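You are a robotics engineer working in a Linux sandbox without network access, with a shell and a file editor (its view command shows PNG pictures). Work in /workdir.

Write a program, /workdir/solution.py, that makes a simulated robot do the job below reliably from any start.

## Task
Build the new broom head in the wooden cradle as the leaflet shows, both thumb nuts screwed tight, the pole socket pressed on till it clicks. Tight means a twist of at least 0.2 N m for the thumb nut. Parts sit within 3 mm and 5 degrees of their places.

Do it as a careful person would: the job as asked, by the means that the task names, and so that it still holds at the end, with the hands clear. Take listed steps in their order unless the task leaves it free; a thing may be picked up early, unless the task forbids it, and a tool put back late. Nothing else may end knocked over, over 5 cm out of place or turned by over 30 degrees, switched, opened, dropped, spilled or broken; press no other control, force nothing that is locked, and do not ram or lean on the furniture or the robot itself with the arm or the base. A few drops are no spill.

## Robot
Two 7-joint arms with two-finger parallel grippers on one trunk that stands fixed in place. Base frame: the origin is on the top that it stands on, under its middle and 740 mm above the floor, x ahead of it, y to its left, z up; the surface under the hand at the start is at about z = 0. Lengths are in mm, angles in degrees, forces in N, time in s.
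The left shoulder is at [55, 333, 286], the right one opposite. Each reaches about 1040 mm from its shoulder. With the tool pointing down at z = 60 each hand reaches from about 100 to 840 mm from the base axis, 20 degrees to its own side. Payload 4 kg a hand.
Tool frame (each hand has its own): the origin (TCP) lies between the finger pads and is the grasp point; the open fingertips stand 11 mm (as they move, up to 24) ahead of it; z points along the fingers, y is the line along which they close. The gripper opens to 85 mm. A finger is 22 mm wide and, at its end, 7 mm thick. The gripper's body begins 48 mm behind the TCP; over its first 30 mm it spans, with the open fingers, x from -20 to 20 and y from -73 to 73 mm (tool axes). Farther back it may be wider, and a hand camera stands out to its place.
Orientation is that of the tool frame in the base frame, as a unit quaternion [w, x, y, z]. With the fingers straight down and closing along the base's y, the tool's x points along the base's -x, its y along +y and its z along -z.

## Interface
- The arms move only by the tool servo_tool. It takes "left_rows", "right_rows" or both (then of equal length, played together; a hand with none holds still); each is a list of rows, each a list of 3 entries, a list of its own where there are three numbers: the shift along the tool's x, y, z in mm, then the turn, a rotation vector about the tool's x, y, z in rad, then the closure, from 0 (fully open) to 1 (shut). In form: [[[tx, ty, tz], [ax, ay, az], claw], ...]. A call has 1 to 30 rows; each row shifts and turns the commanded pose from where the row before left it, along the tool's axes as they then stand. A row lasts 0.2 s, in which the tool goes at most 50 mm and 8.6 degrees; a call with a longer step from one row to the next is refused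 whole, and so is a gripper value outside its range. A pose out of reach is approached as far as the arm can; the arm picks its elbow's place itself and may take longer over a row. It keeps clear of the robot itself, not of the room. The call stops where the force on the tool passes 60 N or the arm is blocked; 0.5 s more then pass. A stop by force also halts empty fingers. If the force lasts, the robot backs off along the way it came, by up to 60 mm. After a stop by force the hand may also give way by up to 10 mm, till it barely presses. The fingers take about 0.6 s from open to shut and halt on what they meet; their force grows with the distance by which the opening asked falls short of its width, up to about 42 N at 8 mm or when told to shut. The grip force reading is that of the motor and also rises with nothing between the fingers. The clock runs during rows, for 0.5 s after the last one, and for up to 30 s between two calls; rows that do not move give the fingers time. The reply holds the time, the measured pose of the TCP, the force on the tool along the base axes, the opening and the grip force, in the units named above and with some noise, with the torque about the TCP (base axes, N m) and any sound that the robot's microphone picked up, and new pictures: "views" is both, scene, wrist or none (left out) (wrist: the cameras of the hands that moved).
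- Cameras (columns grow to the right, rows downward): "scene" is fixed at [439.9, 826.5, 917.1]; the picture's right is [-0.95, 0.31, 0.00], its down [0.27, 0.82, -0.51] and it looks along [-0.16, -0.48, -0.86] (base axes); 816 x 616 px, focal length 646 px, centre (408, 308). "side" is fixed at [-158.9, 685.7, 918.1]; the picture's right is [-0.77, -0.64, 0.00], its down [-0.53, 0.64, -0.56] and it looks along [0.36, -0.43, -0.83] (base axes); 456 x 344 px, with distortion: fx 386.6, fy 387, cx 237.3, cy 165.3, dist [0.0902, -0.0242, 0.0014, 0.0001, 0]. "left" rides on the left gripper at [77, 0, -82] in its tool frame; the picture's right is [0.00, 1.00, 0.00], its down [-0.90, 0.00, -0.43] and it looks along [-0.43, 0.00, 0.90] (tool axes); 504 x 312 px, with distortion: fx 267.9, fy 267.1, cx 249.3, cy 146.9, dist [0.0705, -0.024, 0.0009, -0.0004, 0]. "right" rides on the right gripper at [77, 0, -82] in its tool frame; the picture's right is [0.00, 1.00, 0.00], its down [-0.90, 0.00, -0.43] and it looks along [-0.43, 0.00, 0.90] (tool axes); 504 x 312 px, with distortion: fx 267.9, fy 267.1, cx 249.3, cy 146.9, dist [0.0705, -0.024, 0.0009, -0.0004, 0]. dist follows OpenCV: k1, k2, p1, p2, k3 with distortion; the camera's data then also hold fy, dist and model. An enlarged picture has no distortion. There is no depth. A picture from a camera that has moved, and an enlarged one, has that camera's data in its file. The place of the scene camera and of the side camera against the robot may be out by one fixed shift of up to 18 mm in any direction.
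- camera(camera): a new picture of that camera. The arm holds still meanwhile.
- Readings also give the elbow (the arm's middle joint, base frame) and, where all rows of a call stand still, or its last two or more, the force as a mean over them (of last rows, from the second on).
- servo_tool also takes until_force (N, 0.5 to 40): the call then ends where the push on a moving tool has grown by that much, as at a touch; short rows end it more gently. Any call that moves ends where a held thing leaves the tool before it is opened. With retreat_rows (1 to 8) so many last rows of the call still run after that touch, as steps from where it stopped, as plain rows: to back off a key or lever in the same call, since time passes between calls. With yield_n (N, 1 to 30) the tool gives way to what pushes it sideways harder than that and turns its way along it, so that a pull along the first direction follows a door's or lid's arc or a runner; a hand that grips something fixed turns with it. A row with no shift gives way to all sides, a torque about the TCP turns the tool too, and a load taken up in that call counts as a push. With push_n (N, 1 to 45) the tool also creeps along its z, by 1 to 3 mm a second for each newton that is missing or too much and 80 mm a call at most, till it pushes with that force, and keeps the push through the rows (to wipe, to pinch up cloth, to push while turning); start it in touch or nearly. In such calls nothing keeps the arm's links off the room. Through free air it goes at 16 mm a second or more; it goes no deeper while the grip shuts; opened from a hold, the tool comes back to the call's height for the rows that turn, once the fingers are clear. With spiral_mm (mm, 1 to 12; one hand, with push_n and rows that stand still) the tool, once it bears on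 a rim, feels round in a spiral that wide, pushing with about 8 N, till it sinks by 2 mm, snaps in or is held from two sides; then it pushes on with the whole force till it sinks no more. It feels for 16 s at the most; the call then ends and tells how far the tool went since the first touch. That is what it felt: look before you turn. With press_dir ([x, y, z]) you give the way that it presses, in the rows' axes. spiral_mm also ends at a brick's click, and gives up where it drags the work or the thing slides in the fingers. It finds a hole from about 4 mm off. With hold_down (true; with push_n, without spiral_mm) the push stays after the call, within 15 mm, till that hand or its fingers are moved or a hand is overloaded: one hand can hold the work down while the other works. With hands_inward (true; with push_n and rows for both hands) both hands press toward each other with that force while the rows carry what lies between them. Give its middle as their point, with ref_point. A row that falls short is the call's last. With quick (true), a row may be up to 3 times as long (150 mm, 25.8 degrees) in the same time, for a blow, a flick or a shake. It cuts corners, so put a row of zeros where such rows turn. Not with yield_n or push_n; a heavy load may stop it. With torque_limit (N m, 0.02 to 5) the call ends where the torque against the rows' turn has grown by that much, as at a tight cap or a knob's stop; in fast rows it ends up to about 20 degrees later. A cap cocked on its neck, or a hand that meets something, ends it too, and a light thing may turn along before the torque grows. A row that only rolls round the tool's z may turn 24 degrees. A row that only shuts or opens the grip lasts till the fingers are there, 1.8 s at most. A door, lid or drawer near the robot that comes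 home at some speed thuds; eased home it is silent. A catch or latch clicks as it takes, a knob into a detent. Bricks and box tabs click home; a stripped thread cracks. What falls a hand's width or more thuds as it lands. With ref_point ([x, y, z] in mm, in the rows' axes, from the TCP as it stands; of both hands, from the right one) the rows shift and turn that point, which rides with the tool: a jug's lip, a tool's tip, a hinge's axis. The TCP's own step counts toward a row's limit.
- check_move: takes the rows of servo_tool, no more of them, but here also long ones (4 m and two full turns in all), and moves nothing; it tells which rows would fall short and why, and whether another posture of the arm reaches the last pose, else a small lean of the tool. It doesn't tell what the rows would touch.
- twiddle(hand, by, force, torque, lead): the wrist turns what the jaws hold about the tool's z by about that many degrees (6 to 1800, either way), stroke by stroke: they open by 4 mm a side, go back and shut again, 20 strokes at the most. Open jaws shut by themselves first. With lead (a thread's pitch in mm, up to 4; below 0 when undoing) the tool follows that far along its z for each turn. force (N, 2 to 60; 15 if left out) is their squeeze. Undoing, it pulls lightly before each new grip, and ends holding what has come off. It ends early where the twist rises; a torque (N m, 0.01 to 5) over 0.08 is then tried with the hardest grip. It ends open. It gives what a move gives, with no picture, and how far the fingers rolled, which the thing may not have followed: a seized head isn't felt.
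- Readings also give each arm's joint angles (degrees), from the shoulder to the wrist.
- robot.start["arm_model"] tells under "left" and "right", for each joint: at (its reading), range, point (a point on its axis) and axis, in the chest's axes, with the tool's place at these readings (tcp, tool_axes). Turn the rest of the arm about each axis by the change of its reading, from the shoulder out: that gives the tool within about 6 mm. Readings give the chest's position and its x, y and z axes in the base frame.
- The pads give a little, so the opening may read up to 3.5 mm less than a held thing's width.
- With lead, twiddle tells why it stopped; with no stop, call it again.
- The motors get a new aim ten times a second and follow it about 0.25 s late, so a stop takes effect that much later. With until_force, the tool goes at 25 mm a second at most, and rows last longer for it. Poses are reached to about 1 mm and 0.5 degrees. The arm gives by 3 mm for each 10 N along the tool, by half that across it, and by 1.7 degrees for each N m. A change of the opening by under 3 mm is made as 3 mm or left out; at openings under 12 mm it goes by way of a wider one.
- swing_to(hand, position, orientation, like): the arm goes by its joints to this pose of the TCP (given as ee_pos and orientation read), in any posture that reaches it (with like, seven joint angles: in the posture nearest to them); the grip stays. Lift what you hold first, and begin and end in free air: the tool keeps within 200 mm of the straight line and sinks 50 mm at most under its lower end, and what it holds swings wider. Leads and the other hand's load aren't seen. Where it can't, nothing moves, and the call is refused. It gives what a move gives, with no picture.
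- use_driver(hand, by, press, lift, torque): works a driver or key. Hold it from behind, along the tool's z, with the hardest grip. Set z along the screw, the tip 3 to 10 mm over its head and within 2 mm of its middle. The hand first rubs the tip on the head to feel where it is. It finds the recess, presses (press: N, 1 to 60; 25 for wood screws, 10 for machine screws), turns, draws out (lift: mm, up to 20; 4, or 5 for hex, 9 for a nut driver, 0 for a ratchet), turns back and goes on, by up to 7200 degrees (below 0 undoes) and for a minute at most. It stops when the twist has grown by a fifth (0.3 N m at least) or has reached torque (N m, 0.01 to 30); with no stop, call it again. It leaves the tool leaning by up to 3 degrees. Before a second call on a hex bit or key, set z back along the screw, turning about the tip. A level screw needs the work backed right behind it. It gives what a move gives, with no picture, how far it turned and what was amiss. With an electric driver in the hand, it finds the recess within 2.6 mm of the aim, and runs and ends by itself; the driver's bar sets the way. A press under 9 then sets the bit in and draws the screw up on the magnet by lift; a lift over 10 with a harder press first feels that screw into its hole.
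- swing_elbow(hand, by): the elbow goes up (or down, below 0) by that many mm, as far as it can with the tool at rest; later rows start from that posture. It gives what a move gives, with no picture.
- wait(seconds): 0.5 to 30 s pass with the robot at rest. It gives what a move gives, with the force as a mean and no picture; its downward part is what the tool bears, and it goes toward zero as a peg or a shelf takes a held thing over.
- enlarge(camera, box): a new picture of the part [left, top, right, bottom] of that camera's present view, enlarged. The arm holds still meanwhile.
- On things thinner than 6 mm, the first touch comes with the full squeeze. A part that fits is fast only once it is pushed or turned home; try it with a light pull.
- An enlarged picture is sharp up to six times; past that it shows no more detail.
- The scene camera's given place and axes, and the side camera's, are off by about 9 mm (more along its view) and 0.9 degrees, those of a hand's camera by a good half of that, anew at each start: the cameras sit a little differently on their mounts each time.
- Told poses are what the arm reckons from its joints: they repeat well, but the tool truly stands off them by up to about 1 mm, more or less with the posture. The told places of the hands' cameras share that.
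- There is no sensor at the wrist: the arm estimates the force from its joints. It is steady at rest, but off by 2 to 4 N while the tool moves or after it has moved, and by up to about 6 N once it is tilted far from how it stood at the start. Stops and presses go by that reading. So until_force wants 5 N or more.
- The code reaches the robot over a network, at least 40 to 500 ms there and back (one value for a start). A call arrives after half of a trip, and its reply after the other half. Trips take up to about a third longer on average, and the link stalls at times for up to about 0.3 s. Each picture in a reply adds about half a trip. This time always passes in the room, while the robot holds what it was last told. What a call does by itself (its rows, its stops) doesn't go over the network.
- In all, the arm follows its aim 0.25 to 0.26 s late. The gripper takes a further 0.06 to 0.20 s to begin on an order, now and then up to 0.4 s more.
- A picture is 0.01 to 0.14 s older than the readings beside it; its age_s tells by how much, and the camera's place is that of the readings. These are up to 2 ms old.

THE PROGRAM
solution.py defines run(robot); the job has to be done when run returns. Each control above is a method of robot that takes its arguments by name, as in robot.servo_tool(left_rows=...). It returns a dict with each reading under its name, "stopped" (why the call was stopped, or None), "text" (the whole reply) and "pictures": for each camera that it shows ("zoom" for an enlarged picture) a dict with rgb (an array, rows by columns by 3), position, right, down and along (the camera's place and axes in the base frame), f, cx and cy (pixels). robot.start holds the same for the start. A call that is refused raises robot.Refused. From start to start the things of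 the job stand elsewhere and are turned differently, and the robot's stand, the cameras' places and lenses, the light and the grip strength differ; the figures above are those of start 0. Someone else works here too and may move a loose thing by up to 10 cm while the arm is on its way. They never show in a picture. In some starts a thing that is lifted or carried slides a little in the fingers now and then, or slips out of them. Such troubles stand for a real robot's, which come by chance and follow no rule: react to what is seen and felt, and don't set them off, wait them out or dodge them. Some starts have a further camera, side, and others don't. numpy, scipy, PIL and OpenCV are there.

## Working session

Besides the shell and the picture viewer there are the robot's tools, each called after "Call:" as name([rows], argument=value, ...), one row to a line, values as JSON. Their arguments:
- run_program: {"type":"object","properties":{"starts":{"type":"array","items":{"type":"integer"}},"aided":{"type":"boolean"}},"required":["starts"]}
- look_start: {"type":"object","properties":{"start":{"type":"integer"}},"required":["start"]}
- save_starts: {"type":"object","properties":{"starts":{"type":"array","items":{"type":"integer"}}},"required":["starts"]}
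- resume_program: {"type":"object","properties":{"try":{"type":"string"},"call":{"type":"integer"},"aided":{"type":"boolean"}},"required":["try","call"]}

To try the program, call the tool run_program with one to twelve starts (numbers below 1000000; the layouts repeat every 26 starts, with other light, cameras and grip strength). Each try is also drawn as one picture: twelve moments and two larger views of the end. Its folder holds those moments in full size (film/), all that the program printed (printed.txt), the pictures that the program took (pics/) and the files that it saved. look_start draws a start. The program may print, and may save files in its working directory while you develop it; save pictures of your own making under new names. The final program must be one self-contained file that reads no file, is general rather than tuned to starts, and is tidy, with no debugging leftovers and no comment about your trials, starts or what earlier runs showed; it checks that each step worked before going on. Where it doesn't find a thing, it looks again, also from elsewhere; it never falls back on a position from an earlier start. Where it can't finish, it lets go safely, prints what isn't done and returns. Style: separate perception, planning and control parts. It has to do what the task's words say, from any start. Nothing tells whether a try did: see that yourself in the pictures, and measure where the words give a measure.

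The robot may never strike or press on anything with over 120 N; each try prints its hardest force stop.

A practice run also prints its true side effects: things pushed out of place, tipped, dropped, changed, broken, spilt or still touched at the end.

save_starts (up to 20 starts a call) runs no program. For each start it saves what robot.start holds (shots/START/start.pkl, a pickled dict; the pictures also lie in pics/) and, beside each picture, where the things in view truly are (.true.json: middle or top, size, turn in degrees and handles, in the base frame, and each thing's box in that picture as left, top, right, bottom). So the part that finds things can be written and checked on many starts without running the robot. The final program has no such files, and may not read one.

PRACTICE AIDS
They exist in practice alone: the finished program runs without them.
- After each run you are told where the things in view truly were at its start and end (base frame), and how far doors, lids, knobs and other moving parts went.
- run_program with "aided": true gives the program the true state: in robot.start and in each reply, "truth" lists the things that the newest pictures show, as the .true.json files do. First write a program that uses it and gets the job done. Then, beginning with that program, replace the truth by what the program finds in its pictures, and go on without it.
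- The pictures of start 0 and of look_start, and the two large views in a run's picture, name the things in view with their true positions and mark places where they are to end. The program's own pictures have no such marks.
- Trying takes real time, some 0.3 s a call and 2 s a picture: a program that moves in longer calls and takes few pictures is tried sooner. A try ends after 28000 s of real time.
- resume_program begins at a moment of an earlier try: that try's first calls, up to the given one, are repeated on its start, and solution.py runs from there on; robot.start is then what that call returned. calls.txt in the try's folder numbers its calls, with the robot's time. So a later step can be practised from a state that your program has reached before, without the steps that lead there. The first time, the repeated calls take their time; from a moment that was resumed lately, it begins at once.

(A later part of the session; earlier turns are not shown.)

```bash
cd /workdir; cat src/00_geometry.py src/10_parts.py
```

```text
"""Builds the broom head in its cradle.

Lengths are in mm and angles in degrees; poses are 4 x 4 matrices in the base frame.
The file runs from geometry and part models over perception, planning and control to the job.
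"""
import itertools
from typing import NamedTuple

import cv2
import numpy as np
from scipy.sparse.csgraph import dijkstra
from scipy.spatial.transform import Rotation

HANDS = ("left", "right")


class Trouble(Exception):
    """A step did not work out."""


class Dropped(Trouble):
    """A part has left the fingers."""


class NoWay(Trouble):
    """An arm cannot get where it is wanted."""


# ======================================================================================
# Geometry
# ======================================================================================

def pose_of(rotation, position):
    pose = np.eye(4)
    pose[:3, :3] = rotation
    pose[:3, 3] = position
    return pose


def shift(x=0.0, y=0.0, z=0.0):
    return pose_of(np.eye(3), (x, y, z))


def turn(axis, degrees):
    return pose_of(Rotation.from_euler(axis, degrees, degrees=True).as_matrix(), (0, 0, 0))


def motion(step):
    """The pose change for three shifts and a rotation vector in rad."""
    return pose_of(Rotation.from_rotvec(step[3:]).as_matrix(), step[:3])


def step_of(pose):
    return np.r_[pose[:3, 3], Rotation.from_matrix(pose[:3, :3]).as_rotvec()]


def inverse(pose):
    return pose_of(pose[:3, :3].T, -pose[:3, :3].T @ pose[:3, 3])


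def carry(pose, points):
    return np.asarray(points, float) @ pose[:3, :3].T + pose[:3, 3]


def unit(vectors):
    vectors = np.asarray(vectors, float)
    return vectors / np.maximum(np.linalg.norm(vectors, axis=-1, keepdims=True), 1e-9)


def difference(first, second):
    """Distance and angle between two poses."""
    step = step_of(inverse(first) @ second)
    return np.linalg.norm(step[:3]), np.degrees(np.linalg.norm(step[3:]))


def raised(pose, height):
    return shift(z=height) @ pose


class Solid:
    """A convex body between a lower and an upper polygon."""

    def __init__(self, lower, upper, bottom, top, smooth=False):
        count = len(lower)
        low, high = np.c_[lower, np.full(count, bottom)], np.c_[upper, np.full(count, top)]
        next_low, next_high = np.roll(low, -1, 0), np.roll(high, -1, 0)
        sides = unit(np.cross(next_low - low, high - low))
        up = np.array([0.0, 0.0, 1.0])
        self.corners = np.r_[low, high]
        self.planes = np.r_[np.c_[sides, (sides * low).sum(1)], [[0, 0, -1, -bottom], [0, 0, 1, top]]]
        self.edges = []
        for i in range(count):
            self.edges += [(low[i], next_low[i], sides[i], -up, False),
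                           (high[i], next_high[i], sides[i], up, False),
                           (low[i], high[i], sides[i], sides[i - 1], smooth)]


def rectangle(x0, x1, y0, y1):
    (x0, x1), (y0, y1) = sorted((x0, x1)), sorted((y0, y1))
    return np.array([[x0, y0], [x1, y0], [x1, y1], [x0, y1]], float)


def circle(radius, x=0.0, count=20):
    angles = 2 * np.pi * np.arange(count) / count
    return np.c_[x + radius * np.cos(angles), radius * np.sin(angles)]


def box(x0, x1, y0, y1, bottom, top):
    return Solid(rectangle(x0, x1, y0, y1), rectangle(x0, x1, y0, y1), bottom, top)


def slab(half_length, half_width, bottom, top):
    return box(-half_length, half_length, -half_width, half_width, bottom, top)


def cone(low_radius, high_radius, bottom, top, x=0.0):
    return Solid(circle(low_radius, x), circle(high_radius, x), bottom, top, smooth=True)


def hole(radius, z, facing, x=0.0):
    """The rim of a round hole in a face that looks up (1) or down (-1)."""
    rim = np.c_[circle(radius, x, 12), np.full(12, z)]
    normal = np.array([0.0, 0.0, facing])
    return [(a, b, normal, normal, False) for a, b in zip(rim, np.roll(rim, -1, 0))]


class Shape:
    """A union of solids, with points along the edges that a camera can see."""

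    def __init__(self, solids, rims=(), spacing=3.0):
        most = max(len(solid.planes) for solid in solids)
        self.planes = np.array([np.resize(solid.planes, (most, 4)) for solid in solids])
        self.corners = np.concatenate([solid.corners for solid in solids])
        self.low, self.high = self.corners.min(0), self.corners.max(0)
        self.middle = (self.low + self.high) / 2
        edges = self._sample([edge for solid in solids for edge in solid.edges], spacing)
        point, _, first, second, smooth = edges
        filled = sum(self.distance(point + 0.1 * (a * first + b * second)) < 0
                     for a in (-1, 1) for b in (-1, 1))
        real = np.where(smooth, self.distance(point) > -0.05, filled % 2 == 1)
        edges = [column[real] for column in edges]
        if rims:
            edges = [np.concatenate(pair) for pair in zip(edges, self._sample(rims, spacing))]
        self.points, self.tangents, self.first_normals, self.second_normals, self.smooth = edges

    @staticmethod
    def _sample(edges, spacing):
        rows = []
        for start, end, first, second, smooth in edges:
            count = max(1, round(np.linalg.norm(end - start) / spacing))
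            rows += [(start + (end - start) * (i + 0.5) / count, unit(end - start), first, second, smooth)
                     for i in range(count)]
        return [np.array(column) for column in zip(*rows)]

    def _heights(self, points):
        return np.tensordot(points, self.planes[..., :3], (-1, -1)) - self.planes[..., 3]

    def distance(self, points):
        """A lower bound of the distance from the shape, negative inside it."""
        return self._heights(points).max(-1).min(-1)

    def hides(self, points, eye):
        """Which of the points lie behind the shape, seen from the eye."""
        length = np.linalg.norm(eye - points, axis=1)[:, None]
        off_line = np.linalg.norm(np.cross(self.middle - points, eye - points), axis=1) / length[:, 0]
        if not (off_line < np.linalg.norm(self.high - self.middle)).any():
            return np.zeros(len(points), bool)
        start = self._heights(points) + 0.05
        rate = (self._heights(eye) + 0.05 - start) / length[..., None]
        crossing = -start / np.where(np.abs(rate) < 1e-9, 1e-9, rate)
        enters = np.where(rate <= -1e-9, crossing, 0.3).max(-1)
        leaves = np.where(rate > -1e-9, crossing, np.inf).min(-1)
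        return (np.maximum(enters, 0.3) < np.minimum(leaves, length)).any(1)

    def facing(self, eye):
        """Which edge points are on a side turned to the eye, and which on an outline."""
        first = ((eye - self.points) * self.first_normals).sum(1) > 0
        second = ((eye - self.points) * self.second_normals).sum(1) > 0
        return np.where(self.smooth, first != second, first | second), first != second

    def balls(self, spacing=14.0):
        """Balls (x, y, z, radius) that about fill the shape."""
        size = self.high - self.low
        radius = min(size.min() / 2, spacing * 0.6)
        axes = [np.linspace(low + radius, high - radius, int(np.ceil((high - low - 2 * radius) / spacing)) + 1)
                for low, high in zip(self.low, self.high)]
        grid = np.array(list(itertools.product(*axes)))
        grid = grid[self.distance(grid) < radius * 0.7]
        return np.c_[grid, np.full(len(grid), radius)]


# ======================================================================================
# The parts and the hand. Each part has its origin under its middle and x along its length.
# ======================================================================================

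STUD_X = 102.0
SIDES = (-1, 1)


def frame_shape():
    solids = [cone(2.9, 2.9, 11, 49, x=side * STUD_X) for side in SIDES]
    for side in SIDES:
        solids += [box(-114, 114, side * 22.7, side * 28, 0, 11.8), box(-114, 114, side * 2.5, side * 10.4, 0, 11.8),
                   box(side * 86.5, side * 114, -28, 28, 0, 11.8), box(-11.6, 11.6, side * 2.5, side * 28, 0, 11.8)]
        solids += [box(end * 80.6, end * 114, side * 2.5, side * 28, 0, 11.8) for end in SIDES]
    return Shape(solids)


def cradle_shape():
    solids = [slab(151, 45.5, 0, 8)]
    for end in SIDES:
        solids += [box(end * 98.7, end * 128.3, -37.9, 37.9, 1, 73.5), box(end * 115.8, end * 128.3, -37.9, 37.9, 1, 81.7)]
        solids += [box(end * 98.7, end * 128.3, side * 29.5, side * 37.9, 1, 81.7) for side in SIDES]
    return Shape(solids)


SHAPES = {
    "cradle": cradle_shape(),
    "frame": frame_shape(),
    "strip": Shape([slab(85.4, 1.75, 0, 68), slab(88, 4.4, 67, 70), slab(15.7, 4.3, 69, 87.7)]),
    "block": Shape([slab(32.2, 4.4, 0, 55), slab(33.7, 5.55, 54.3, 68), slab(36.9, 7.4, 67, 70),
                    slab(17.7, 4.75, 69, 87.6)], spacing=2),
    "cover": Shape([slab(114.2, 28, 0, 25.9), cone(15, 15, 25, 28.8), cone(5.4, 5.4, 28, 45.4)],
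                   hole(3.7, 25.9, 1, -STUD_X) + hole(3.7, 25.9, 1, STUD_X)),
    "nut": Shape([cone(13.3, 13.3, 1.2, 15.8), cone(8, 8, 0, 2)], hole(3.3, 15.8, 1) + hole(3.3, 0, -1), spacing=2),
    "socket": Shape([cone(15, 15, 0, 26), cone(15, 13.2, 26, 60)], hole(7.4, 0, -1) + hole(9.1, 60, 1)),
    "strip holder": Shape([slab(100, 25, 0, 30)]),
    "block holder": Shape([slab(100, 50, 0, 36)]),
    "leaflet": Shape([Solid(rectangle(-210, 210, -96.5, 96.5), rectangle(-210, 210, -1, 1), 0, 265)], spacing=8),
    "carton": Shape([slab(125, 35, 0, 120)], spacing=6),
}

# Where each kind of part is set down: the part that carries it, and its places on that part.
SEATS = {"frame": ("cradle", [(0, 0, 74)]),
         "strip": ("frame", [(0, 0, -54.5)]),
         "block": ("frame", [(46.1 * end, 16.5 * side, -54.5) for end in SIDES for side in SIDES]),
         "cover": ("frame", [(0, 0, 12)]),
         "nut": ("frame", [(STUD_X * end, 0, 43.5) for end in SIDES]),
         "socket": ("cover", [(0, 0, 40)])}
# How much farther down a part goes when it is screwed or pressed home.
HOME_TRAVEL = {"nut": 5.5, "socket": 11.0}
ROUND = ("nut", "socket")


class Grip(NamedTuple):
    """A place on a part for the pads."""
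    point: tuple
    width: float
    floor: float  # the fingertips stay above this height on the part
    cost: float = 0.0
    across: tuple = (0, 1, 0)


GRIPS = {"frame": [Grip((x, 0, 6), 56, 2.5, abs(x) / 20) for x in (0, -35, 35)],
         "strip": [Grip((0, 0, 80), 8.8, 72.5)],
         "block": [Grip((0, 0, 80), 9.9, 72.5)],
         "cover": [Grip((x, 0, 14), 56, 4, abs(x) / 20) for x in (0, -35, 35)],
         "nut": [Grip((0, 0, 9), 26.8, 2.5)],
         "socket": [Grip((0, 0, 24), 30, 4)]}

CAMERA_MOUNT = pose_of(np.array([[0, -0.9026, -0.4305], [1, 0, 0], [0, -0.4305, 0.9026]]), (77, 0, -82))


def fingertip(width):
    """How far the fingertips stand ahead of the TCP."""
    return np.interp(width, [0, 30, 56, 72, 85], [24, 23.5, 20, 16, 11])


def finger_solids(width):
    """The fingers as far as the hand camera sees them, in the tool frame."""
    half, tip = width / 2, fingertip(width)
    solids = []
    for side in SIDES:
        solids += [box(-11.5, 11.5, side * (half - 0.5), side * (half + 8), tip - 40, tip + 0.5),
                   box(-9, 9, side * half, side * (half + 14), tip - 45, tip - 12),
                   box(-19, 19, side * (half + 1), side * (half + 40), tip - 62, tip - 40)]
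    return solids


class Thing:
    def __init__(self, kind, pose):
        self.kind = kind
        self.shape = SHAPES[kind]
        self.pose = pose
        self.score = 0.0
        self.seated = False

    @property
    def middle(self):
        return carry(self.pose, self.shape.middle)

    @property
    def corners(self):
        return carry(self.pose, self.shape.corners)


class World:
    """What is known of the table: the things on it, and how far it is free of walls."""

    def __init__(self, start):
        self.things = []
        self.left = max(415.0, start["left_ee_pos"][1] + 100)
        self.right = min(-415.0, start["right_ee_pos"][1] - 100)
        self.back = 630.0
        self.floor = 285.0

    def all(self, kind):
        return [thing for thing in self.things if thing.kind == kind]

    def loose(self, kind):
        return [thing for thing in self.all(kind) if not thing.seated]

    def besides(self, *excluded):
        return [thing for thing in self.things if thing not in excluded]

    @property
    def bounds(self):
        return 30, self.back + 25, self.right - 60, self.left + 60
```

```bash
cd /workdir; cat src/20_perception.py
```

```text
# ======================================================================================
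# Perception
# ======================================================================================

TABLE_CHROMA = np.array([-0.095, -0.17])
LYING = {"socket": shift(0, 0, 14.8) @ turn("y", 92.5) @ shift(z=-30)}
REST_HEIGHT = {"strip": 6.0, "block": 6.0}
# Each kind of thing is sought by its colour against a background, at one height, on a grid of some width.
LOOKS = {"leaflet": ("paper", "table", 3, 8), "carton": ("green", "table", 118, 6), "cradle": ("wood", "table", 7, 5),
         "frame": ("grey", "table", 11, 3), "strip": ("orange", "wood", 74, 3), "block": ("green", "wood", 74, 3),
         "cover": ("blue", "table", 25, 4), "nut": ("grey", "table", 13, 3), "socket": ("grey", "table", 15, 3)}


def ramp(values, zero, one):
    return np.clip((values - zero) / (one - zero), 0, 1)


def rest_pose(kind, x, y, heading):
    """How a thing of this kind rests on the table or in its holder."""
    return shift(x, y, REST_HEIGHT.get(kind, 0.0)) @ turn("z", heading) @ LYING.get(kind, np.eye(4))


class Camera:
    """What has been learnt of one hand camera: how it sits on its mount, and its colour cast."""

    def __init__(self):
        self.correction = np.eye(4)
        self.table_pixels = np.zeros((0, 2))

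    def learn_cast(self, rgb):
        light = np.log(cv2.blur(rgb.astype(np.float32), (5, 5))[::4, ::4].reshape(-1, 3) + 3)
        chroma = light[:, [0, 2]] - light[:, [1]]
        table = (light[:, 1] > 4) & (chroma < -0.04).all(1) & (chroma > -0.32).all(1)
        self.table_pixels = np.r_[self.table_pixels, chroma[table]]

    @property
    def gains(self):
        red, blue = np.exp(TABLE_CHROMA - np.median(self.table_pixels, axis=0))
        return np.array([red, 1, blue], np.float32)


class View:
    """A picture of a hand camera. The fingers and the given balls of the robot are masked out."""

    def __init__(self, picture, camera, tool, width, robot=()):
        self.camera = camera
        axes = Rotation.from_matrix(np.c_[picture["right"], picture["down"], picture["along"]])
        self.told = pose_of(axes.as_matrix(), picture["position"])
        self.tool = tool
        self.focal = np.array([picture["f"], picture.get("fy", picture["f"])])
        self.centre = np.array([picture["cx"], picture["cy"]])
        self.lens = picture.get("dist", np.zeros(5))
        raw = picture["rgb"].astype(np.float32)
        self.image = cv2.GaussianBlur(raw, (0, 0), 0.7)
        self.grain = float(np.abs(raw - self.image).mean(-1)[::2, ::2].mean())
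        self.size = np.array(raw.shape[1::-1])
        self.fingers = [carry(tool, solid.corners) for solid in finger_solids(width)]
        self.robot = robot
        self._colours, self._mask, self._masked_for = {}, None, None

    @property
    def pose(self):
        return self.told @ self.camera.correction

    @property
    def eye(self):
        return self.pose[:3, 3]

    def project(self, points):
        local = carry(inverse(self.pose), points)
        flat = np.clip(local[..., :2] / np.maximum(local[..., 2:], 5), -3, 3)
        x, y = flat[..., 0], flat[..., 1]
        k1, k2, p1, p2, _ = self.lens
        square = np.minimum(x * x + y * y, 1.6)
        scale = 1 + k1 * square + k2 * square ** 2
        bent = np.stack([x * scale + 2 * p1 * x * y + p2 * (square + 2 * x * x),
                         y * scale + 2 * p2 * x * y + p1 * (square + 2 * y * y)], -1)
        return np.where(local[..., 2:] > 5, bent * self.focal + self.centre, -9999.0)

    def sample(self, image, pixels, method=cv2.INTER_LINEAR):
        grid = (pixels - 0.5).astype(np.float32).reshape(len(pixels), -1, 2)
        return cv2.remap(image, grid, None, method).reshape(pixels.shape[:-1] + image.shape[2:])

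    def _blank(self, mask, bodies):
        for body in bodies:
            pixels = self.project(body)
            pixels = pixels[pixels[:, 0] > -9999]
            if len(pixels) > 2:
                cv2.fillConvexPoly(mask, cv2.convexHull(pixels.round().astype(np.int32)), 0)
        return mask

    def mask(self, screens=()):
        """One where the table is in free view, zero behind the robot and the screening things."""
        if self._masked_for is not self.camera.correction:
            self._masked_for = self.camera.correction
            around = unit(list(itertools.product((-1, 0, 1), repeat=3)))
            self._mask = self._blank(np.pad(np.ones(self.size[::-1] - 10, np.float32), 5),
                                     self.fingers + [ball[:3] + ball[3] * around for ball in self.robot])
        return self._blank(self._mask.copy(), [thing.corners for thing in screens])

    def colour(self, name):
        """How much each pixel is of the named colour, from zero to one."""
        if not self._colours:
            light = np.log(cv2.GaussianBlur(self.image, (0, 0), 0.7) * self.camera.gains + 4)
            red, blue = light[..., 0] - light[..., 1], light[..., 2] - light[..., 1]
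            bright = light[..., 1] - np.percentile(light[::4, ::4, 1], 80)
            greenish = (red * TABLE_CHROMA[0] + blue * TABLE_CHROMA[1]) / (TABLE_CHROMA @ TABLE_CHROMA)
            warm = 0.87 * red - 0.49 * blue
            self._colours = {
                "table": ramp(greenish, 0.2, 0.45) * ramp(greenish, 1.9, 1.5) * ramp(np.abs(warm), 0.05, 0.025),
                "grey": ramp(greenish, 0.6, 0.25) * ramp(np.abs(warm), 0.09, 0.05),
                "paper": ramp(np.hypot(red - 0.03, blue + 0.07), 0.06, 0.035) * ramp(bright, -1.0, -0.6),
                "blue": ramp(-warm, 0.0, 0.05) * ramp(greenish, 0.5, 0.2) * ramp(bright, -1.7, -1.2),
                "wood": ramp(warm, 0.11, 0.18) * ramp(warm, 0.58, 0.42),
                "orange": ramp(warm, 0.42, 0.58),
                "green": ramp(-red, 0.18, 0.28) * ramp(-blue, 0.05, 0.15)}
        return self._colours[name].astype(np.float32)

    def box_round(self, points, margin):
        """The box to enlarge so that it holds the points and a margin in mm."""
        pixels = np.clip(self.project(points), 0, self.size)
        pad = margin * self.focal[0] / np.linalg.norm(points - self.eye, axis=1).min()
        size = self.size * np.clip(((np.ptp(pixels, axis=0) + 2 * pad) / self.size).max(), 1 / 5, 1)
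        corner = np.clip((pixels.min(0) + pixels.max(0) - size) / 2, 0, self.size - size)
        return [int(value) for value in (*corner, *(corner + size))]


# ---- Seeking things by colour and outline

def colour_maps(views, colours, height, xs, ys, screens=()):
    """The share of each colour at each point of a level grid, over all the views."""
    grid = np.stack([*np.meshgrid(xs, ys), np.full((len(ys), len(xs)), float(height))], -1)
    totals, weight = np.zeros((len(colours), len(ys), len(xs))), 0.01
    for view in views:
        pixels = view.project(grid)
        share = view.sample(view.mask(screens), pixels) * 500 ** 2 / ((grid - view.eye) ** 2).sum(-1)
        totals += [share * view.sample(view.colour(colour), pixels) for colour in colours]
        weight = weight + share
    return (totals / weight).astype(np.float32)


def propose(kind, views, bounds, screens, count):
    """Likely resting poses of a kind of thing within bounds (x0, x1, y0, y1), with their colour scores."""
    colour, background, height, cell = LOOKS[kind]
    shape, rest = SHAPES[kind], rest_pose(kind, 0, 0, 0)
    extent = np.linalg.norm(np.ptp(carry(rest, shape.corners)[:, :2], axis=0)) / 2
    half = int(extent / cell) + 4
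    xs, ys = (np.arange(low - half * cell, high + (half + 1) * cell, cell) for low, high in (bounds[:2], bounds[2:]))
    own, behind = colour_maps(views, (colour, background), height, xs, ys, screens)
    offsets = np.arange(-half, half + 1) * cell
    grid = np.stack([*np.meshgrid(offsets, offsets), np.full((len(offsets),) * 2, float(height))], -1)
    inside = shape.distance(carry(inverse(rest), grid)) < 0
    around = (cv2.distanceTransform((~inside).astype(np.uint8), cv2.DIST_L2, 3) <= 3) & ~inside
    pattern = (inside / inside.sum() - around / around.sum()).astype(np.float32)
    headings = [0.0] if kind == "nut" else np.arange(0, 180, np.clip(np.degrees(1.5 * cell / extent), 3, 10))
    scores = []
    for heading in headings:
        turned = cv2.warpAffine(pattern, cv2.getRotationMatrix2D((half, half), -heading, 1), pattern.shape)
        scores.append(np.sqrt(np.maximum(cv2.matchTemplate(own, turned, cv2.TM_CCORR), 0)
                              * np.maximum(cv2.matchTemplate(behind, -turned, cv2.TM_CCORR), 0.1)))
    scores = np.array(scores)
    best, found = scores.max(0), []
    for _ in range(count):
        row, column = np.unravel_index(best.argmax(), best.shape)
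        heading = headings[scores[:, row, column].argmax()]
        found.append((float(best[row, column]), rest_pose(kind, xs[column + half], ys[row + half], heading)))
        cv2.circle(best, (int(column), int(row)), int(np.clip(extent, 20, 38) / cell), -1, -1)
    return found


def table_extent(views):
    """How far to the back, left and right the table top has been seen."""
    xs, ys = np.arange(100, 900, 5.0), np.arange(-1100, 1100, 5.0)
    table = (colour_maps(views, ["table"], 0, xs, ys)[0] > 0.7).astype(np.uint8)
    table = cv2.morphologyEx(table, cv2.MORPH_OPEN, np.ones((7, 7), np.uint8))
    rows, columns = np.flatnonzero(table.sum(1) > 20), np.flatnonzero(table.sum(0) > 12)
    return (xs[columns[-1]], ys[rows[-1]], ys[rows[0]]) if len(rows) and len(columns) else (0, 0, 0)


# ---- Fitting models to edges

class Edges:
    """The visible edge points of a thing in one view, each with the picture's contrast across it."""

    STEP = 0.5

    def __init__(self, view, thing, others, reach):
        shape, eye = thing.shape, carry(inverse(thing.pose), view.eye)
        points = carry(thing.pose, shape.points)
        pixels = view.project(points)
        seen, outline = shape.facing(eye)
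        seen &= view.sample(view.mask(), pixels) > 0.99
        chosen = np.flatnonzero(seen)
        for body in [thing, *others]:
            back = inverse(body.pose)
            chosen = chosen[~body.shape.hides(carry(back, points[chosen]), carry(back, view.eye))]
        chosen = chosen[np.unique(pixels[chosen] // 2 @ (1, 1000), return_index=True)[1]]
        self.points, self.outline, pixels = points[chosen], outline[chosen], pixels[chosen]
        tangents = unit(view.project(self.points + 0.1 * shape.tangents[chosen] @ thing.pose[:3, :3].T) - pixels)
        normals = tangents[:, ::-1] * (-1, 1)
        self.pixels, self.normals = pixels, normals
        self.slopes = np.stack([((view.project(self.points + 0.1 * axis) - pixels) * normals).sum(1) / 0.1
                                for axis in np.eye(3)], 1)
        self.scale = view.focal[0] / np.linalg.norm(thing.middle - view.eye)
        count = int((reach * self.scale + 4) / self.STEP)
        self.offsets = np.arange(-count, count + 1) * self.STEP
        self.slope = self.contrast = np.zeros((0, len(self.offsets)))
        if len(pixels):
            across = np.arange(-count - 2, count + 3) * self.STEP
            spots = (pixels[:, None, None] + across[:, None, None] * normals[:, None, None]
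                     + np.array([-1.2, 0, 1.2])[:, None] * tangents[:, None, None])
            colours = view.sample(view.image, spots, cv2.INTER_CUBIC).mean(2)
            self.slope = np.linalg.norm(colours[:, 4:] - colours[:, :-4], axis=-1)
            ratio = self.slope / (1.5 + view.grain + 0.06 * colours[:, 2:-2].mean(-1))
            self.contrast = ratio ** 2 / (1 + ratio ** 2)
        left, right = np.roll(self.slope, 1, 1), np.roll(self.slope, -1, 1)
        self.peaks = self.contrast * ((self.slope > left) & (self.slope >= right))
        self.peaks[:, [0, -1]] = 0
        self.places = self.offsets + self.STEP / 2 * (left - right) / np.minimum(left + right - 2 * self.slope, -1e-6)

    def jacobian(self, pivot):
        """How far each point moves across its edge, in pixels, for small motions in the pivot's axes."""
        return np.c_[self.slopes @ pivot[:3, :3], np.cross(self.points - pivot[:3, 3], self.slopes) @ pivot[:3, :3]]

    def agreement(self, expected, blur):
        """The summed contrast for each row of expected offsets."""
        if not len(self.points):
            return np.zeros(len(expected))
        spread = np.exp(-0.5 * ((self.offsets[:, None] - self.offsets) / blur) ** 2)
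        soft = np.minimum(self.peaks @ spread, 1) * np.where(self.outline, 1, 0.6)[:, None]
        index = np.clip(((expected - self.offsets[0]) / self.STEP).round().astype(int), 0, len(self.offsets) - 1)
        return soft[np.arange(len(soft)), index].sum(1)

    def nearest(self, expected, window):
        """The offset and the weight of the picture's edge that is nearest to each expected offset."""
        merit = self.peaks * np.exp(-0.5 * ((self.offsets - expected[:, None]) / window) ** 2)
        rows, best = np.arange(len(merit)), merit.argmax(1)
        return np.where(merit[rows, best] > 0, self.places[rows, best], 0), merit[rows, best]


def sweep(edge_sets, pivot, spread):
    """The motion, on a grid within the six spreads, that lays the edges best on those of the pictures."""
    jacobians = [edges.jacobian(pivot) for edges in edge_sets]
    effect = spread * np.sqrt((np.concatenate(jacobians) ** 2).mean(0))
    cell = 0.7
    while np.prod(2 * np.round(effect / cell) + 1) > 6000:
        cell *= 1.1
    steps = np.array(list(itertools.product(*(np.arange(-n, n + 1) / max(n, 1) for n in np.round(effect / cell)))))
    score = sum(edges.agreement((steps * spread) @ jacobian.T, max(0.8, 0.7 * cell))
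                for edges, jacobian in zip(edge_sets, jacobians))
    return steps[(score * (1 - 0.02 * (steps ** 2).sum(1))).argmax()] * spread


def settle(edge_sets, jacobians, expected, spread, so_far):
    """Robust least squares for a motion, with the whole motion so far held within the spread."""
    jacobian, expected = np.concatenate(jacobians), list(expected)
    prior = 1 / np.maximum(spread, 1e-6) ** 2
    for window in (1.6, 1.3, 1.0, 0.8, 0.8):
        found = [edges.nearest(each, window) for edges, each in zip(edge_sets, expected)]
        offsets, weights = (np.concatenate(column) for column in zip(*found))
        weighted = jacobian.T * weights
        step = np.linalg.solve(weighted @ jacobian + np.diag(prior), weighted @ offsets - prior * so_far)
        expected = [each @ step for each in jacobians]
    return step


def fit(thing, views, spread, others=(), pivot=None):
    """Moves a thing onto its edges in the views and returns the share of its outline that is borne out.

    The spread gives three shifts in mm and three turns in degrees, in the pivot's axes or else the base's.
    """
    pivot = shift(*thing.middle) if pivot is None else pivot
    spread = np.r_[spread[:3], np.radians(spread[3:])]
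    radius = np.linalg.norm(thing.shape.high - thing.shape.low) / 2
    total = np.zeros(6)
    for narrowing in (1, 0.3, 0):
        reach = narrowing * (1.3 * spread[:3].max() + radius * spread[3:].max())
        edge_sets = [Edges(view, thing, others, reach) for view in views]
        edge_sets = [edges for edges in edge_sets if len(edges.points) > 5]
        if not edge_sets:
            return 0.0
        jacobians = [edges.jacobian(pivot) for edges in edge_sets]
        step = sweep(edge_sets, pivot, spread * narrowing) if narrowing else np.zeros(6)
        step = settle(edge_sets, jacobians, [each @ step for each in jacobians], spread, total)
        thing.pose = pivot @ motion(step) @ inverse(pivot) @ thing.pose
        pivot, total = pivot @ shift(*step[:3]), total + step
    weights = [edges.nearest(jacobian @ step, max(1.0, 0.5 * edges.scale))[1][edges.outline]
               for edges, jacobian in zip(edge_sets, jacobians)]
    return float(np.concatenate(weights).sum() / (sum(map(len, weights)) + 5))


def calibrate(views, target, others):
    """Corrects a camera's mount, and the pose of a fixed target, from views of it at several turns of the hand.

    Returns the share of the target's outline that the views then bear out.
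    """
    camera = views[0].camera
    spread = np.array([6, 6, 6, 0.015, 0.015, 0.015, 50, 50, 0.02, 1e-5, 1e-5, 0.2])
    for reach in (12.0, 6.0, 3.0, 0.0, 0.0):
        pivot = shift(*target.middle)
        edge_sets, jacobians, expected = [], [], []
        for view in views:
            alone = Thing(target.kind, target.pose)
            if reach:
                fit(alone, [view], reach * np.array([1, 1, 0.7, 0.04, 0.04, 0.2]), others,
                    pose_of(view.pose[:3, :3], target.middle))
            edges = Edges(view, target, others, 2 * reach)
            edge_sets.append(edges)
            jacobians.append(np.c_[-edges.jacobian(view.pose), edges.jacobian(pivot)])
            moved = view.project(carry(alone.pose @ inverse(target.pose), edges.points))
            expected.append(((moved - edges.pixels) * edges.normals).sum(1))
        step = settle(edge_sets, jacobians, expected, spread, np.r_[step_of(camera.correction), np.zeros(6)])
        camera.correction = camera.correction @ motion(step[:6])
        target.pose = pivot @ motion(step[6:]) @ inverse(pivot) @ target.pose
    return fit(target, views, np.zeros(6), others)


# ---- Telling what stands where

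LEAST_SCORE = {"leaflet": 0.10, "carton": 0.10, "cradle": 0.12, "frame": 0.12, "strip": 0.09, "block": 0.09,
               "cover": 0.12, "nut": 0.12, "socket": 0.14}
ON_TABLE = {"leaflet": [45, 45, 0, 0, 0, 3], "carton": [25, 25, 0, 0, 0, 4], "nut": [6, 6, 0, 0, 0, 0],
            "socket": [6, 6, 0, 0, 0, 8], "block": [6, 6, 0, 0, 0, 6]}


def overlap(first, second):
    return (np.linalg.norm(first.middle - second.middle) < 20
            or second.shape.distance(carry(inverse(second.pose), first.middle)) < 3)


def identify(kind, views, bounds, known, count=1):
    """Up to count things of a kind within the bounds, the surest first; none lies in a known thing."""
    screens = [thing for thing in known if kind in ("nut", "socket") or thing.kind in ("leaflet", "carton")]
    rated = []
    for colour_score, pose in propose(kind, views, bounds, screens, count + 4):
        thing = Thing(kind, pose)
        if colour_score > 0.1:
            thing.score = colour_score * fit(thing, views, ON_TABLE.get(kind, [8, 8, 0, 0, 0, 3]), known)
            rated.append(thing)
    found = []
    for thing in sorted(rated, key=lambda thing: -thing.score):
        if thing.score > LEAST_SCORE[kind] and not any(overlap(thing, other) for other in [*known, *found]):
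            found.append(thing)
    return found[:count]


def holder_of(kind, parts, views):
    """The holder in which these parts stand."""
    x, y, _ = np.mean([part.middle for part in parts], 0)
    holder = Thing(kind, pose_of(parts[0].pose[:3, :3], (x, y, 0)))
    fit(holder, views, [6, 6, 0, 0, 0, 2] if len(parts) != 3 else [20, 20, 0, 0, 0, 2], parts)
    return holder
```

```bash
cd /workdir; cat src/30_planning.py src/35_grasps.py
```

```text
# ======================================================================================
# Planning
# ======================================================================================

WRIST_BALLS = np.array([(0, 0, -65, 23), (0, 25, -70, 24), (0, -25, -70, 24), (0, 0, -112, 41),
                        (0, 0, -155, 43), (0, 0, -200, 43), (0, 0, -250, 45), (0, 0, -305, 52),
                        (48, 0, -108, 20), (73, 0, -100, 23), (92, 0, -100, 23), (-40, 0, -103, 22),
                        (60, 24, -162, 31), (60, -24, -162, 31)], float)
MAST_BALLS = np.r_[[(0, 0, 25, 52), (45, 0, 100, 38), (-200, 0, 860, 80)],
                   np.linspace((-10, 0, 90, 42), (-200, 0, 820, 36), 18)]
JOINT_MARGINS = np.array([6, 6, 6, 2.5, 10, 5, 22])
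PARKED = np.array([0, -25, 0, 75, 0, 60, 0], float)


def hand_balls(width):
    """Balls (x, y, z, radius) round a hand with this opening, in the tool frame."""
    half, tip = width / 2, fingertip(width)
    balls = [(x, side * (half + 4), tip - back, radius)
             for x in (-6.5, 6.5) for side in SIDES for back, radius in ((4.5, 4.5), (14, 6))]
    for side in SIDES:
        balls += [(0, side * (half + 5), tip - 25, 11), (0, side * (half + 9), tip - 38, 14),
                  (0, side * (half + 14), tip - 54, 17), (0, side * (49 + width * 0.07), -70, 19)]
    return np.r_[balls, WRIST_BALLS]


def carry_balls(poses, balls):
    """The balls as they lie for each of the poses."""
    centres = np.einsum("nij,kj->nki", poses[:, :3, :3], balls[:, :3]) + poses[:, None, :3, 3]
    return np.concatenate([centres, np.broadcast_to(balls[:, 3:], centres.shape[:2] + (1,))], -1)


def gap_between(balls, others):
    apart = np.linalg.norm(balls[..., :, None, :3] - others[..., None, :, :3], axis=-1)
    return (apart - balls[..., :, None, 3] - others[..., None, :, 3]).min(-1)


def angle_about(axis, start, end):
    start, end = (v - (v @ axis)[..., None] * axis for v in (start, end))
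    return np.arctan2(np.cross(start, end) @ axis, (start * end).sum(-1))


class Chain:
    """The kinematics of one arm."""

    def __init__(self, start, hand):
        model = start["arm_model"][hand]
        chest = pose_of(np.array(start["chest axes"]).T, start["chest position"])
        self.home = np.array(model["at"])
        self.limits = np.array(model["range"])
        self.points = carry(chest, model["point"])
        self.axes = unit(np.array(model["axis"]) @ chest[:3, :3].T)
        self.tool = chest @ pose_of(Rotation.from_matrix(np.array(model["tool_axes"]).T).as_matrix(), model["tcp"])
        self.shoulder = np.r_[self.points[0, :2], self.points[1, 2]]
        self.column = np.array([(*self.shoulder[:2], z, 48) for z in (25, 70, 115, 160, 205, 245)]
                               + [(*self.points[1], 56)])
        self.upper = np.c_[np.linspace(self.points[1], self.points[3], 9)[1:], [50] * 7 + [57]]
        self.lower = np.c_[np.linspace(self.points[3], self.points[5], 7)[1:-1], [50, 48, 46, 44, 44]]

    def _spin(self, joint, angles):
        return Rotation.from_rotvec(angles[:, None] * self.axes[joint]).as_matrix()

    def _links(self, joints):
        angles = np.radians(np.atleast_2d(joints) - self.home)
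        links = [np.tile(np.eye(4), (len(angles), 1, 1))]
        for joint, point in enumerate(self.points):
            step = links[0].copy()
            step[:, :3, :3] = self._spin(joint, angles[:, joint])
            step[:, :3, 3] = point - step[:, :3, :3] @ point
            links.append(links[-1] @ step)
        return links[1:]

    def place(self, joints):
        """Tool poses, upper arm balls and forearm balls for rows of joint angles."""
        links = self._links(joints)
        return links[6] @ self.tool, carry_balls(links[2], self.upper), carry_balls(links[3], self.lower)

    def _two_turns(self, joint, start, end, sign):
        """The turns of a joint and the next one that take one vector to the other."""
        outer, inner = self.axes[joint], self.axes[joint + 1]
        along_outer, along_inner = end @ outer, start @ inner
        across = sign * np.sqrt((start * start).sum(-1) - along_outer ** 2 - along_inner ** 2)
        between = (along_outer[:, None] * outer + along_inner[:, None] * inner
                   + across[:, None] * np.cross(outer, inner))
        return angle_about(outer, between, end), angle_about(inner, start, between)

    def solve(self, pose):
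        """Joint angles for a tool pose, one row for each posture; NaN where a posture cannot reach it."""
        third, bend, lean, flip = np.array(list(itertools.product(range(-120, 121, 10), *[(-1, 1)] * 3))).T
        whole = pose @ inverse(self.tool)
        elbow, hinge = self.points[3], self.axes[3]
        reach = np.tile(carry(whole, self.points[5]) - self.shoulder, (len(third), 1))
        angles = np.zeros((len(third), 7))
        angles[:, 2] = np.radians(third - self.home[2])
        twist = self._spin(2, angles[:, 2])
        forearm = self.points[5] - elbow
        back = (self.shoulder - self.points[2]) @ twist + self.points[2] - elbow
        along = forearm @ hinge, back @ hinge
        radii = np.sqrt(forearm @ forearm - along[0] ** 2), np.sqrt((back * back).sum(1) - along[1] ** 2)
        span = (reach * reach).sum(1) - (along[0] - along[1]) ** 2
        with np.errstate(invalid="ignore"):
            opening = np.arccos((radii[0] ** 2 + radii[1] ** 2 - span) / (2 * radii[0] * radii[1]))
            angles[:, 3] = angle_about(hinge, forearm, back) + bend * opening
            wrist = self._spin(3, np.nan_to_num(angles[:, 3])) @ forearm + elbow - self.points[2]
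            wrist = np.einsum("nij,nj->ni", twist, wrist) + self.points[2] - self.shoulder
            angles[:, 0], angles[:, 1] = self._two_turns(0, wrist, reach, lean)
            rest = whole[:3, :3]
            for joint in range(4):
                rest = self._spin(joint, -np.nan_to_num(angles[:, joint])) @ rest
            roll = np.tile(self.axes[6], (len(third), 1))
            angles[:, 4], angles[:, 5] = self._two_turns(4, roll, rest @ self.axes[6], flip)
            for joint in (4, 5):
                rest = self._spin(joint, -np.nan_to_num(angles[:, joint])) @ rest
            angles[:, 6] = angle_about(self.axes[6], self.axes[5], rest @ self.axes[5])
            joints = (np.degrees(angles) + self.home + 180) % 360 - 180
            inside = (joints > self.limits[:, 0] + JOINT_MARGINS) & (joints < self.limits[:, 1] - JOINT_MARGINS)
        joints[~inside.all(1)] = np.nan
        return joints


class Planner:
    """Finds postures and ways that keep an arm and its load clear of the room and the robot."""

    WANTED_GAP = 25.0

    def __init__(self, start, world):
        self.world = world
        self.chains = {hand: Chain(start, hand) for hand in HANDS}
        self.random = np.random.default_rng(0)

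    def body(self, hand, joints):
        """All the balls of an arm in one posture."""
        tool, upper, lower = self.chains[hand].place(joints)
        return np.r_[self.chains[hand].column, upper[0], lower[0], carry_balls(tool, hand_balls(85))[0]]

    def surroundings(self, hand, other_joints, without=()):
        """What an arm has to keep clear of: balls of the robot, and things."""
        return np.r_[MAST_BALLS, self.body(other_hand(hand), other_joints)], self.world.besides(*without)

    def _room_gap(self, balls, surroundings):
        robot, things = surroundings
        centres, radii = balls[..., :3], balls[..., 3]
        room = self.world
        gap = np.minimum.reduce([room.back - centres[..., 0], room.left - centres[..., 1],
                                 centres[..., 1] - room.right]) - radii
        gap = np.minimum(gap, gap_between(balls, robot) - 8)
        for thing in things:
            local = carry(inverse(thing.pose), centres)
            near = (np.maximum(thing.shape.low - local, local - thing.shape.high).max(-1) - radii
                    < 2 * self.WANTED_GAP)
            gap[near] = np.minimum(gap[near], thing.shape.distance(local[near]) - radii[near])
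        return gap

    def _hand_gaps(self, hand, tools, balls, surroundings):
        """The gap round each ball of the hand, and its height over the table, for each tool pose."""
        placed = carry_balls(tools, balls)
        gaps = np.minimum(self._room_gap(placed, surroundings), gap_between(placed, self.chains[hand].column))
        return gaps, placed[..., 2] - placed[..., 3] - self.world.floor

    def _arm_gap(self, hand, joints, balls, surroundings):
        tools, upper, lower = self.chains[hand].place(joints)
        links = np.concatenate([upper[:, 1:], lower], 1)
        gap = np.minimum(self._room_gap(links, surroundings), links[..., 2] - links[..., 3] - self.world.floor)
        return np.minimum(gap.min(1), gap_between(carry_balls(tools, balls), upper).min(1)), tools

    def gap(self, hand, joints, balls, surroundings):
        """The least gap round the arm for each row of joint angles."""
        gap, tools = self._arm_gap(hand, joints, balls, surroundings)
        return np.minimum(gap, np.minimum(*self._hand_gaps(hand, tools, balls, surroundings)).min(1))

    def hand_gap(self, hand, poses, balls, surroundings):
        """The least gap round the hand behind its fingers, over all the tool poses."""
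        return np.minimum(*self._hand_gaps(hand, np.array(poses), balls[balls[:, 2] < -45], surroundings)).min()

    def postures(self, hand, poses, balls, surroundings, least_gap=2.0):
        """Costs and joint angles, at the first pose, of the postures that can go through all the poses."""
        nothing = np.zeros(0), np.zeros((0, 7))
        gaps, heights = self._hand_gaps(hand, np.array(poses), balls, surroundings)
        fingers = balls[:, 2] > -45
        hand_gap = np.minimum(gaps, heights)[:, ~fingers].min()
        if min(hand_gap, gaps[:, fingers].min() + 2) < least_gap:
            return nothing
        joints = np.array([self.chains[hand].solve(pose) for pose in poses])
        joints = joints[:, np.isfinite(joints).all((0, 2))]
        joints = joints[:, np.ptp(joints, axis=0).max(1) < 60] if joints.size else joints
        if not joints.size:
            return nothing
        gap = self._arm_gap(hand, joints.reshape(-1, 7), balls, surroundings)[0].reshape(len(poses), -1).min(0)
        size = np.abs(joints).max(0)
        cost = (size[:, 2] / 60) ** 2 + (size[:, 4] / 100) ** 2 + (np.maximum(size[:, 6] - 110, 0) / 30) ** 2
        cost += (np.maximum(25 - np.abs(joints[..., 5]).min(0), 0) / 10) ** 2
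        cost += (np.maximum(size[:, 3] - 136, 0) / 5) ** 2 + (np.maximum(35 - joints[..., 3].min(0), 0) / 15) ** 2
        cost += sum(6 * np.maximum(1 - each / self.WANTED_GAP, 0) ** 2 for each in (gap, hand_gap))
        return cost[gap > least_gap], joints[0, gap > least_gap]

    def way(self, hand, start, goal, balls, surroundings):
        """Joint waypoints from start to goal whose straight joint paths are free, or None."""
        def gaps(joints):
            return self.gap(hand, joints, balls, surroundings)

        end_gaps = gaps(np.array([start, goal]))

        def free(first, last):
            joints = np.linspace(first, last, int(np.abs(last - first).max() / 2.5) + 2)
            needed = np.full(len(joints), self.WANTED_GAP * 0.8)
            for end, end_gap in zip((start, goal), end_gaps):
                needed = np.minimum(needed, end_gap - 1.5 + 0.3 * np.abs(joints - end).max(1))
            return (gaps(joints) >= needed).all()

        nodes = np.array([start, goal]) if free(start, goal) else None
        if nodes is not None:
            return self._split(hand, start, goal)
        limits = self.chains[hand].limits
        spread = self.random.uniform(5, 45, (600, 1)) * self.random.normal(size=(600, 7))
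        blend = np.clip(self.random.uniform(-0.3, 1.3, (600, 1)), 0, 1)
        nodes = np.clip(start + (goal - start) * blend + spread, limits[:, 0] + 8, limits[:, 1] - 8)
        nodes = np.r_[[start, goal], nodes[gaps(nodes) > self.WANTED_GAP][:150]]
        length = np.linalg.norm((nodes[:, None] - nodes) * [1, 1.3, 1, 1, 0.6, 0.6, 0.4], axis=-1) + 25
        length[0, 1] = length[1, 0] = 0
        checked = set()
        for _ in range(300):
            before = dijkstra(length, indices=0, return_predecessors=True)[1]
            if before[1] < 0:
                break
            route = [1]
            while route[0] != 0:
                route.insert(0, before[route[0]])
            for a, b in zip(route, route[1:]):
                if (a, b) not in checked and not free(nodes[a], nodes[b]):
                    length[a, b] = length[b, a] = 0
                    break
                checked.add((a, b))
            else:
                return [joints for a, b in zip(route, route[1:]) for joints in self._split(hand, nodes[a], nodes[b])]
        return None

    def _split(self, hand, first, last):
        """Halves a joint path until the tool keeps near the straight line in each piece, as a swing demands."""
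        path = self.chains[hand].place(np.linspace(first, last, 11))[0][:, :3, 3]
        bulge = np.linalg.norm(path - np.linspace(path[0], path[-1], 11), axis=1).max()
        if bulge < 130 and path[:, 2].min() > min(path[0, 2], path[-1, 2]) - 30:
            return [last]
        middle = (first + last) / 2
        return self._split(hand, first, middle) + self._split(hand, middle, last)


def other_hand(hand):
    return HANDS[1 - HANDS.index(hand)]


LOOK_BACK = 125.0
DOWN = turn("x", 180)
# How far a part has to be above its seat to be free of it.
SEAT_DEPTH = {"frame": 8, "strip": 67, "block": 67, "cover": 37, "nut": 6, "socket": 6}


class Transfer(NamedTuple):
    """A way to take a part somewhere: the tool's pose on the part, and the posture to look from first."""
    cost: float
    hand: str
    grasp: np.ndarray
    width: float
    joints: np.ndarray


def opening_for(width):
    return min(width + 16, 85.0)


def closing_directions(thing, grip):
    """The lines along which the fingers may close on a thing as it lies."""
    axis = thing.pose[:3, 2]
    if thing.kind not in ROUND:
        lines = [thing.pose[:3, :3] @ grip.across]
    elif abs(axis[2]) > 0.7:
        lines = [thing.pose[:3, :3] @ turn("z", heading)[:3, 0] for heading in range(0, 180, 30)]
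    else:
        lines = [Rotation.from_rotvec(axis * roll, degrees=True).apply(unit(np.cross(axis, (0, 0, 1))))
                 for roll in (0, -12, 12, -24, 24)]
    return [side * line for line in lines for side in SIDES if abs(line[2]) < 0.6]


def slant(direction):
    """The angle of a direction from straight down."""
    return np.degrees(np.arccos(np.clip(-direction[2], -1, 1)))


def grasps(thing):
    """Ways to hold a thing as it lies: cost, the tool's pose on the thing, and the width there."""
    found = []
    depths = np.arange(12, -4, -0.5)
    for grip in GRIPS[thing.kind]:
        point, half = carry(thing.pose, grip.point), opening_for(grip.width) / 2 + 7
        for across, tilt in itertools.product(closing_directions(thing, grip), range(-60, 61, 15)):
            ahead = unit(np.cross(across, (0, 0, -1)))
            tips = pose_of(np.c_[ahead, across, np.cross(ahead, across)], point) @ turn("y", tilt)
            corners = carry(tips, [[(x, y, depth) for x in (-11, 11) for y in (-half, half)] for depth in depths])
            free = ((corners[..., 2] > 2.5) & (carry(inverse(thing.pose), corners)[..., 2] > grip.floor)).all(1)
            grasp = inverse(thing.pose) @ tips @ shift(z=depths[free.argmax()] - fingertip(grip.width))
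            wrist_gaps = thing.shape.distance(carry(grasp, WRIST_BALLS[:, :3])) - WRIST_BALLS[:, 3]
            if free.any() and wrist_gaps.min() > 0:
                cost = grip.cost + (slant(tips[:3, 2]) / 22) ** 2 + (across[2] / 0.25) ** 2
                found.append((cost, grasp, grip.width))
    return found


def lifted(thing, grasp, world):
    """The tool's pose when the thing has been raised over what stands round it."""
    near = [other for other in world.besides(thing) if other.kind not in ("leaflet", "carton")
            and other.shape.distance(carry(inverse(other.pose), thing.corners)).min() < 45]
    level = max([0.0] + [other.corners[:, 2].max() for other in near]) + 25
    return raised(thing.pose @ grasp, max(level - thing.corners[:, 2].min(), 40))


def seat_variants(kind, seat):
    """The poses in which a part fills a seat."""
    return [seat @ turn("z", heading) for heading in range(0, 360, 30 if kind in ROUND else 180)]


def hover(kind, tool):
    """The tool's pose high over a seat, from where the part is lined up."""
    return raised(tool, SEAT_DEPTH[kind] + (30 if kind == "cover" else 50))


def landing_postures(planner, hand, kind, tool, width, surroundings):
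    """Costs and joint angles, at the hover pose, of the postures that can put a part down at this tool pose."""
    poses = [hover(kind, tool), tool, tool @ shift(z=-LOOK_BACK)]
    return planner.postures(hand, poses, hand_balls(opening_for(width)), surroundings)


def plan_transfers(planner, thing, goals, hand_costs):
    """The easiest ways to take a thing to one of the goal poses, the best first."""
    transfers, landing_costs = [], {}
    surroundings = {hand: planner.surroundings(hand, PARKED, [thing]) for hand in HANDS}

    def landing_cost(hand, tool, width):
        key = (hand, *np.round(tool * [5, 5, 5, 0.2]).flat)
        if key not in landing_costs:
            costs = landing_postures(planner, hand, thing.kind, tool, width, surroundings[hand])[0]
            landing_costs[key] = costs.min(initial=np.inf)
        return landing_costs[key]

    options = [(cost + (slant((goals[0] @ grasp)[:3, 2]) / 22) ** 2, grasp, width)
               for cost, grasp, width in grasps(thing) if slant((goals[0] @ grasp)[:3, 2]) < 70]
    for grasp_cost, grasp, width in sorted(options, key=lambda option: option[0]):
        if len(transfers) > 2 and grasp_cost > transfers[0].cost:
            break
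        tool = thing.pose @ grasp
        poses = [tool @ shift(z=-LOOK_BACK), tool, lifted(thing, grasp, planner.world)]
        for hand in HANDS:
            costs, joints = planner.postures(hand, poses, hand_balls(opening_for(width)), surroundings[hand])
            if len(costs):
                cost = (grasp_cost + hand_costs[hand] + costs.min()
                        + min(landing_cost(hand, goal @ grasp, width) for goal in goals))
                if np.isfinite(cost):
                    transfers.append(Transfer(cost, hand, grasp, width, joints[costs.argmin()]))
        transfers.sort(key=lambda transfer: transfer.cost)
    return transfers


def plan_upright(planner, thing, height, width, hand_costs):
    """The hand, tool pose and posture for working on a seated thing from straight above, with room to turn."""
    options = []
    for hand in HANDS:
        surroundings = planner.surroundings(hand, PARKED, [thing])
        tools = [shift(*thing.pose[:3, 3]) @ shift(z=height) @ turn("z", heading) @ DOWN for heading in range(0, 360, 30)]
        crowding = max(0.0, planner.WANTED_GAP - planner.hand_gap(hand, tools, hand_balls(width), surroundings))
        for tool in tools:
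            costs, joints = planner.postures(hand, [tool @ shift(z=-LOOK_BACK), tool], hand_balls(width), surroundings)
            if len(costs):
                costs = costs + hand_costs[hand] + crowding / 3 + (joints[:, 6] / 90) ** 2
                options.append((costs.min(), hand, tool, joints[costs.argmin()]))
    if not options:
        raise NoWay(f"no hand can get over the {thing.kind}")
    return min(options, key=lambda option: option[0])[1:]


def staging_poses(thing, world):
    """Poses on free parts of the table where the thing could be laid as it lies now, the roomiest first."""
    spots = np.array(list(itertools.product(range(280, 481, 40), range(-480, 481, 40), [20])), float)
    room = np.min([other.shape.distance(carry(inverse(other.pose), spots)) - 0.4 * other.shape.high[2]
                   for other in world.besides(thing)], 0)
    room = np.minimum.reduce([room, world.back - spots[:, 0] - 100, world.left - spots[:, 1] - 100,
                              spots[:, 1] - world.right - 100])
    room -= np.linalg.norm(thing.shape.high - thing.shape.low) / 2
    centred = shift(*-thing.middle[:2]) @ thing.pose
    bearing = np.degrees(np.arctan2(thing.pose[1, 2], thing.pose[0, 2])) if thing.pose[2, 2] < 0.7 else 0.0
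    for _ in range(3):
        x, y, _ = spots[(np.minimum(room, 120) - 0.1 * np.linalg.norm(spots - thing.middle, axis=1)).argmax()]
        for heading in (180, 135, -135, 90, -90):
            yield shift(x, y) @ turn("z", heading - bearing) @ centred
        room[np.linalg.norm(spots[:, :2] - (x, y), axis=1) < 120] = -np.inf


def plan_move(planner, thing, goals, hand_costs):
    """Transfers and their goals: to the given goals, or else to a place on the table from which they are easier."""
    direct = plan_transfers(planner, thing, goals, hand_costs)
    limit = direct[0].cost - 6 if direct else np.inf
    if limit < 10 or thing.corners[:, 2].min() > 3:
        return direct, goals
    start = thing.pose
    for pose in staging_poses(thing, planner.world):
        thing.pose = pose
        onward = plan_transfers(planner, thing, goals, dict.fromkeys(HANDS, 0))
        thing.pose = start
        if onward and onward[0].cost < min(limit, 13):
            there = plan_transfers(planner, thing, [pose], hand_costs)
            if there:
                return there, [pose]
    return direct, goals
```

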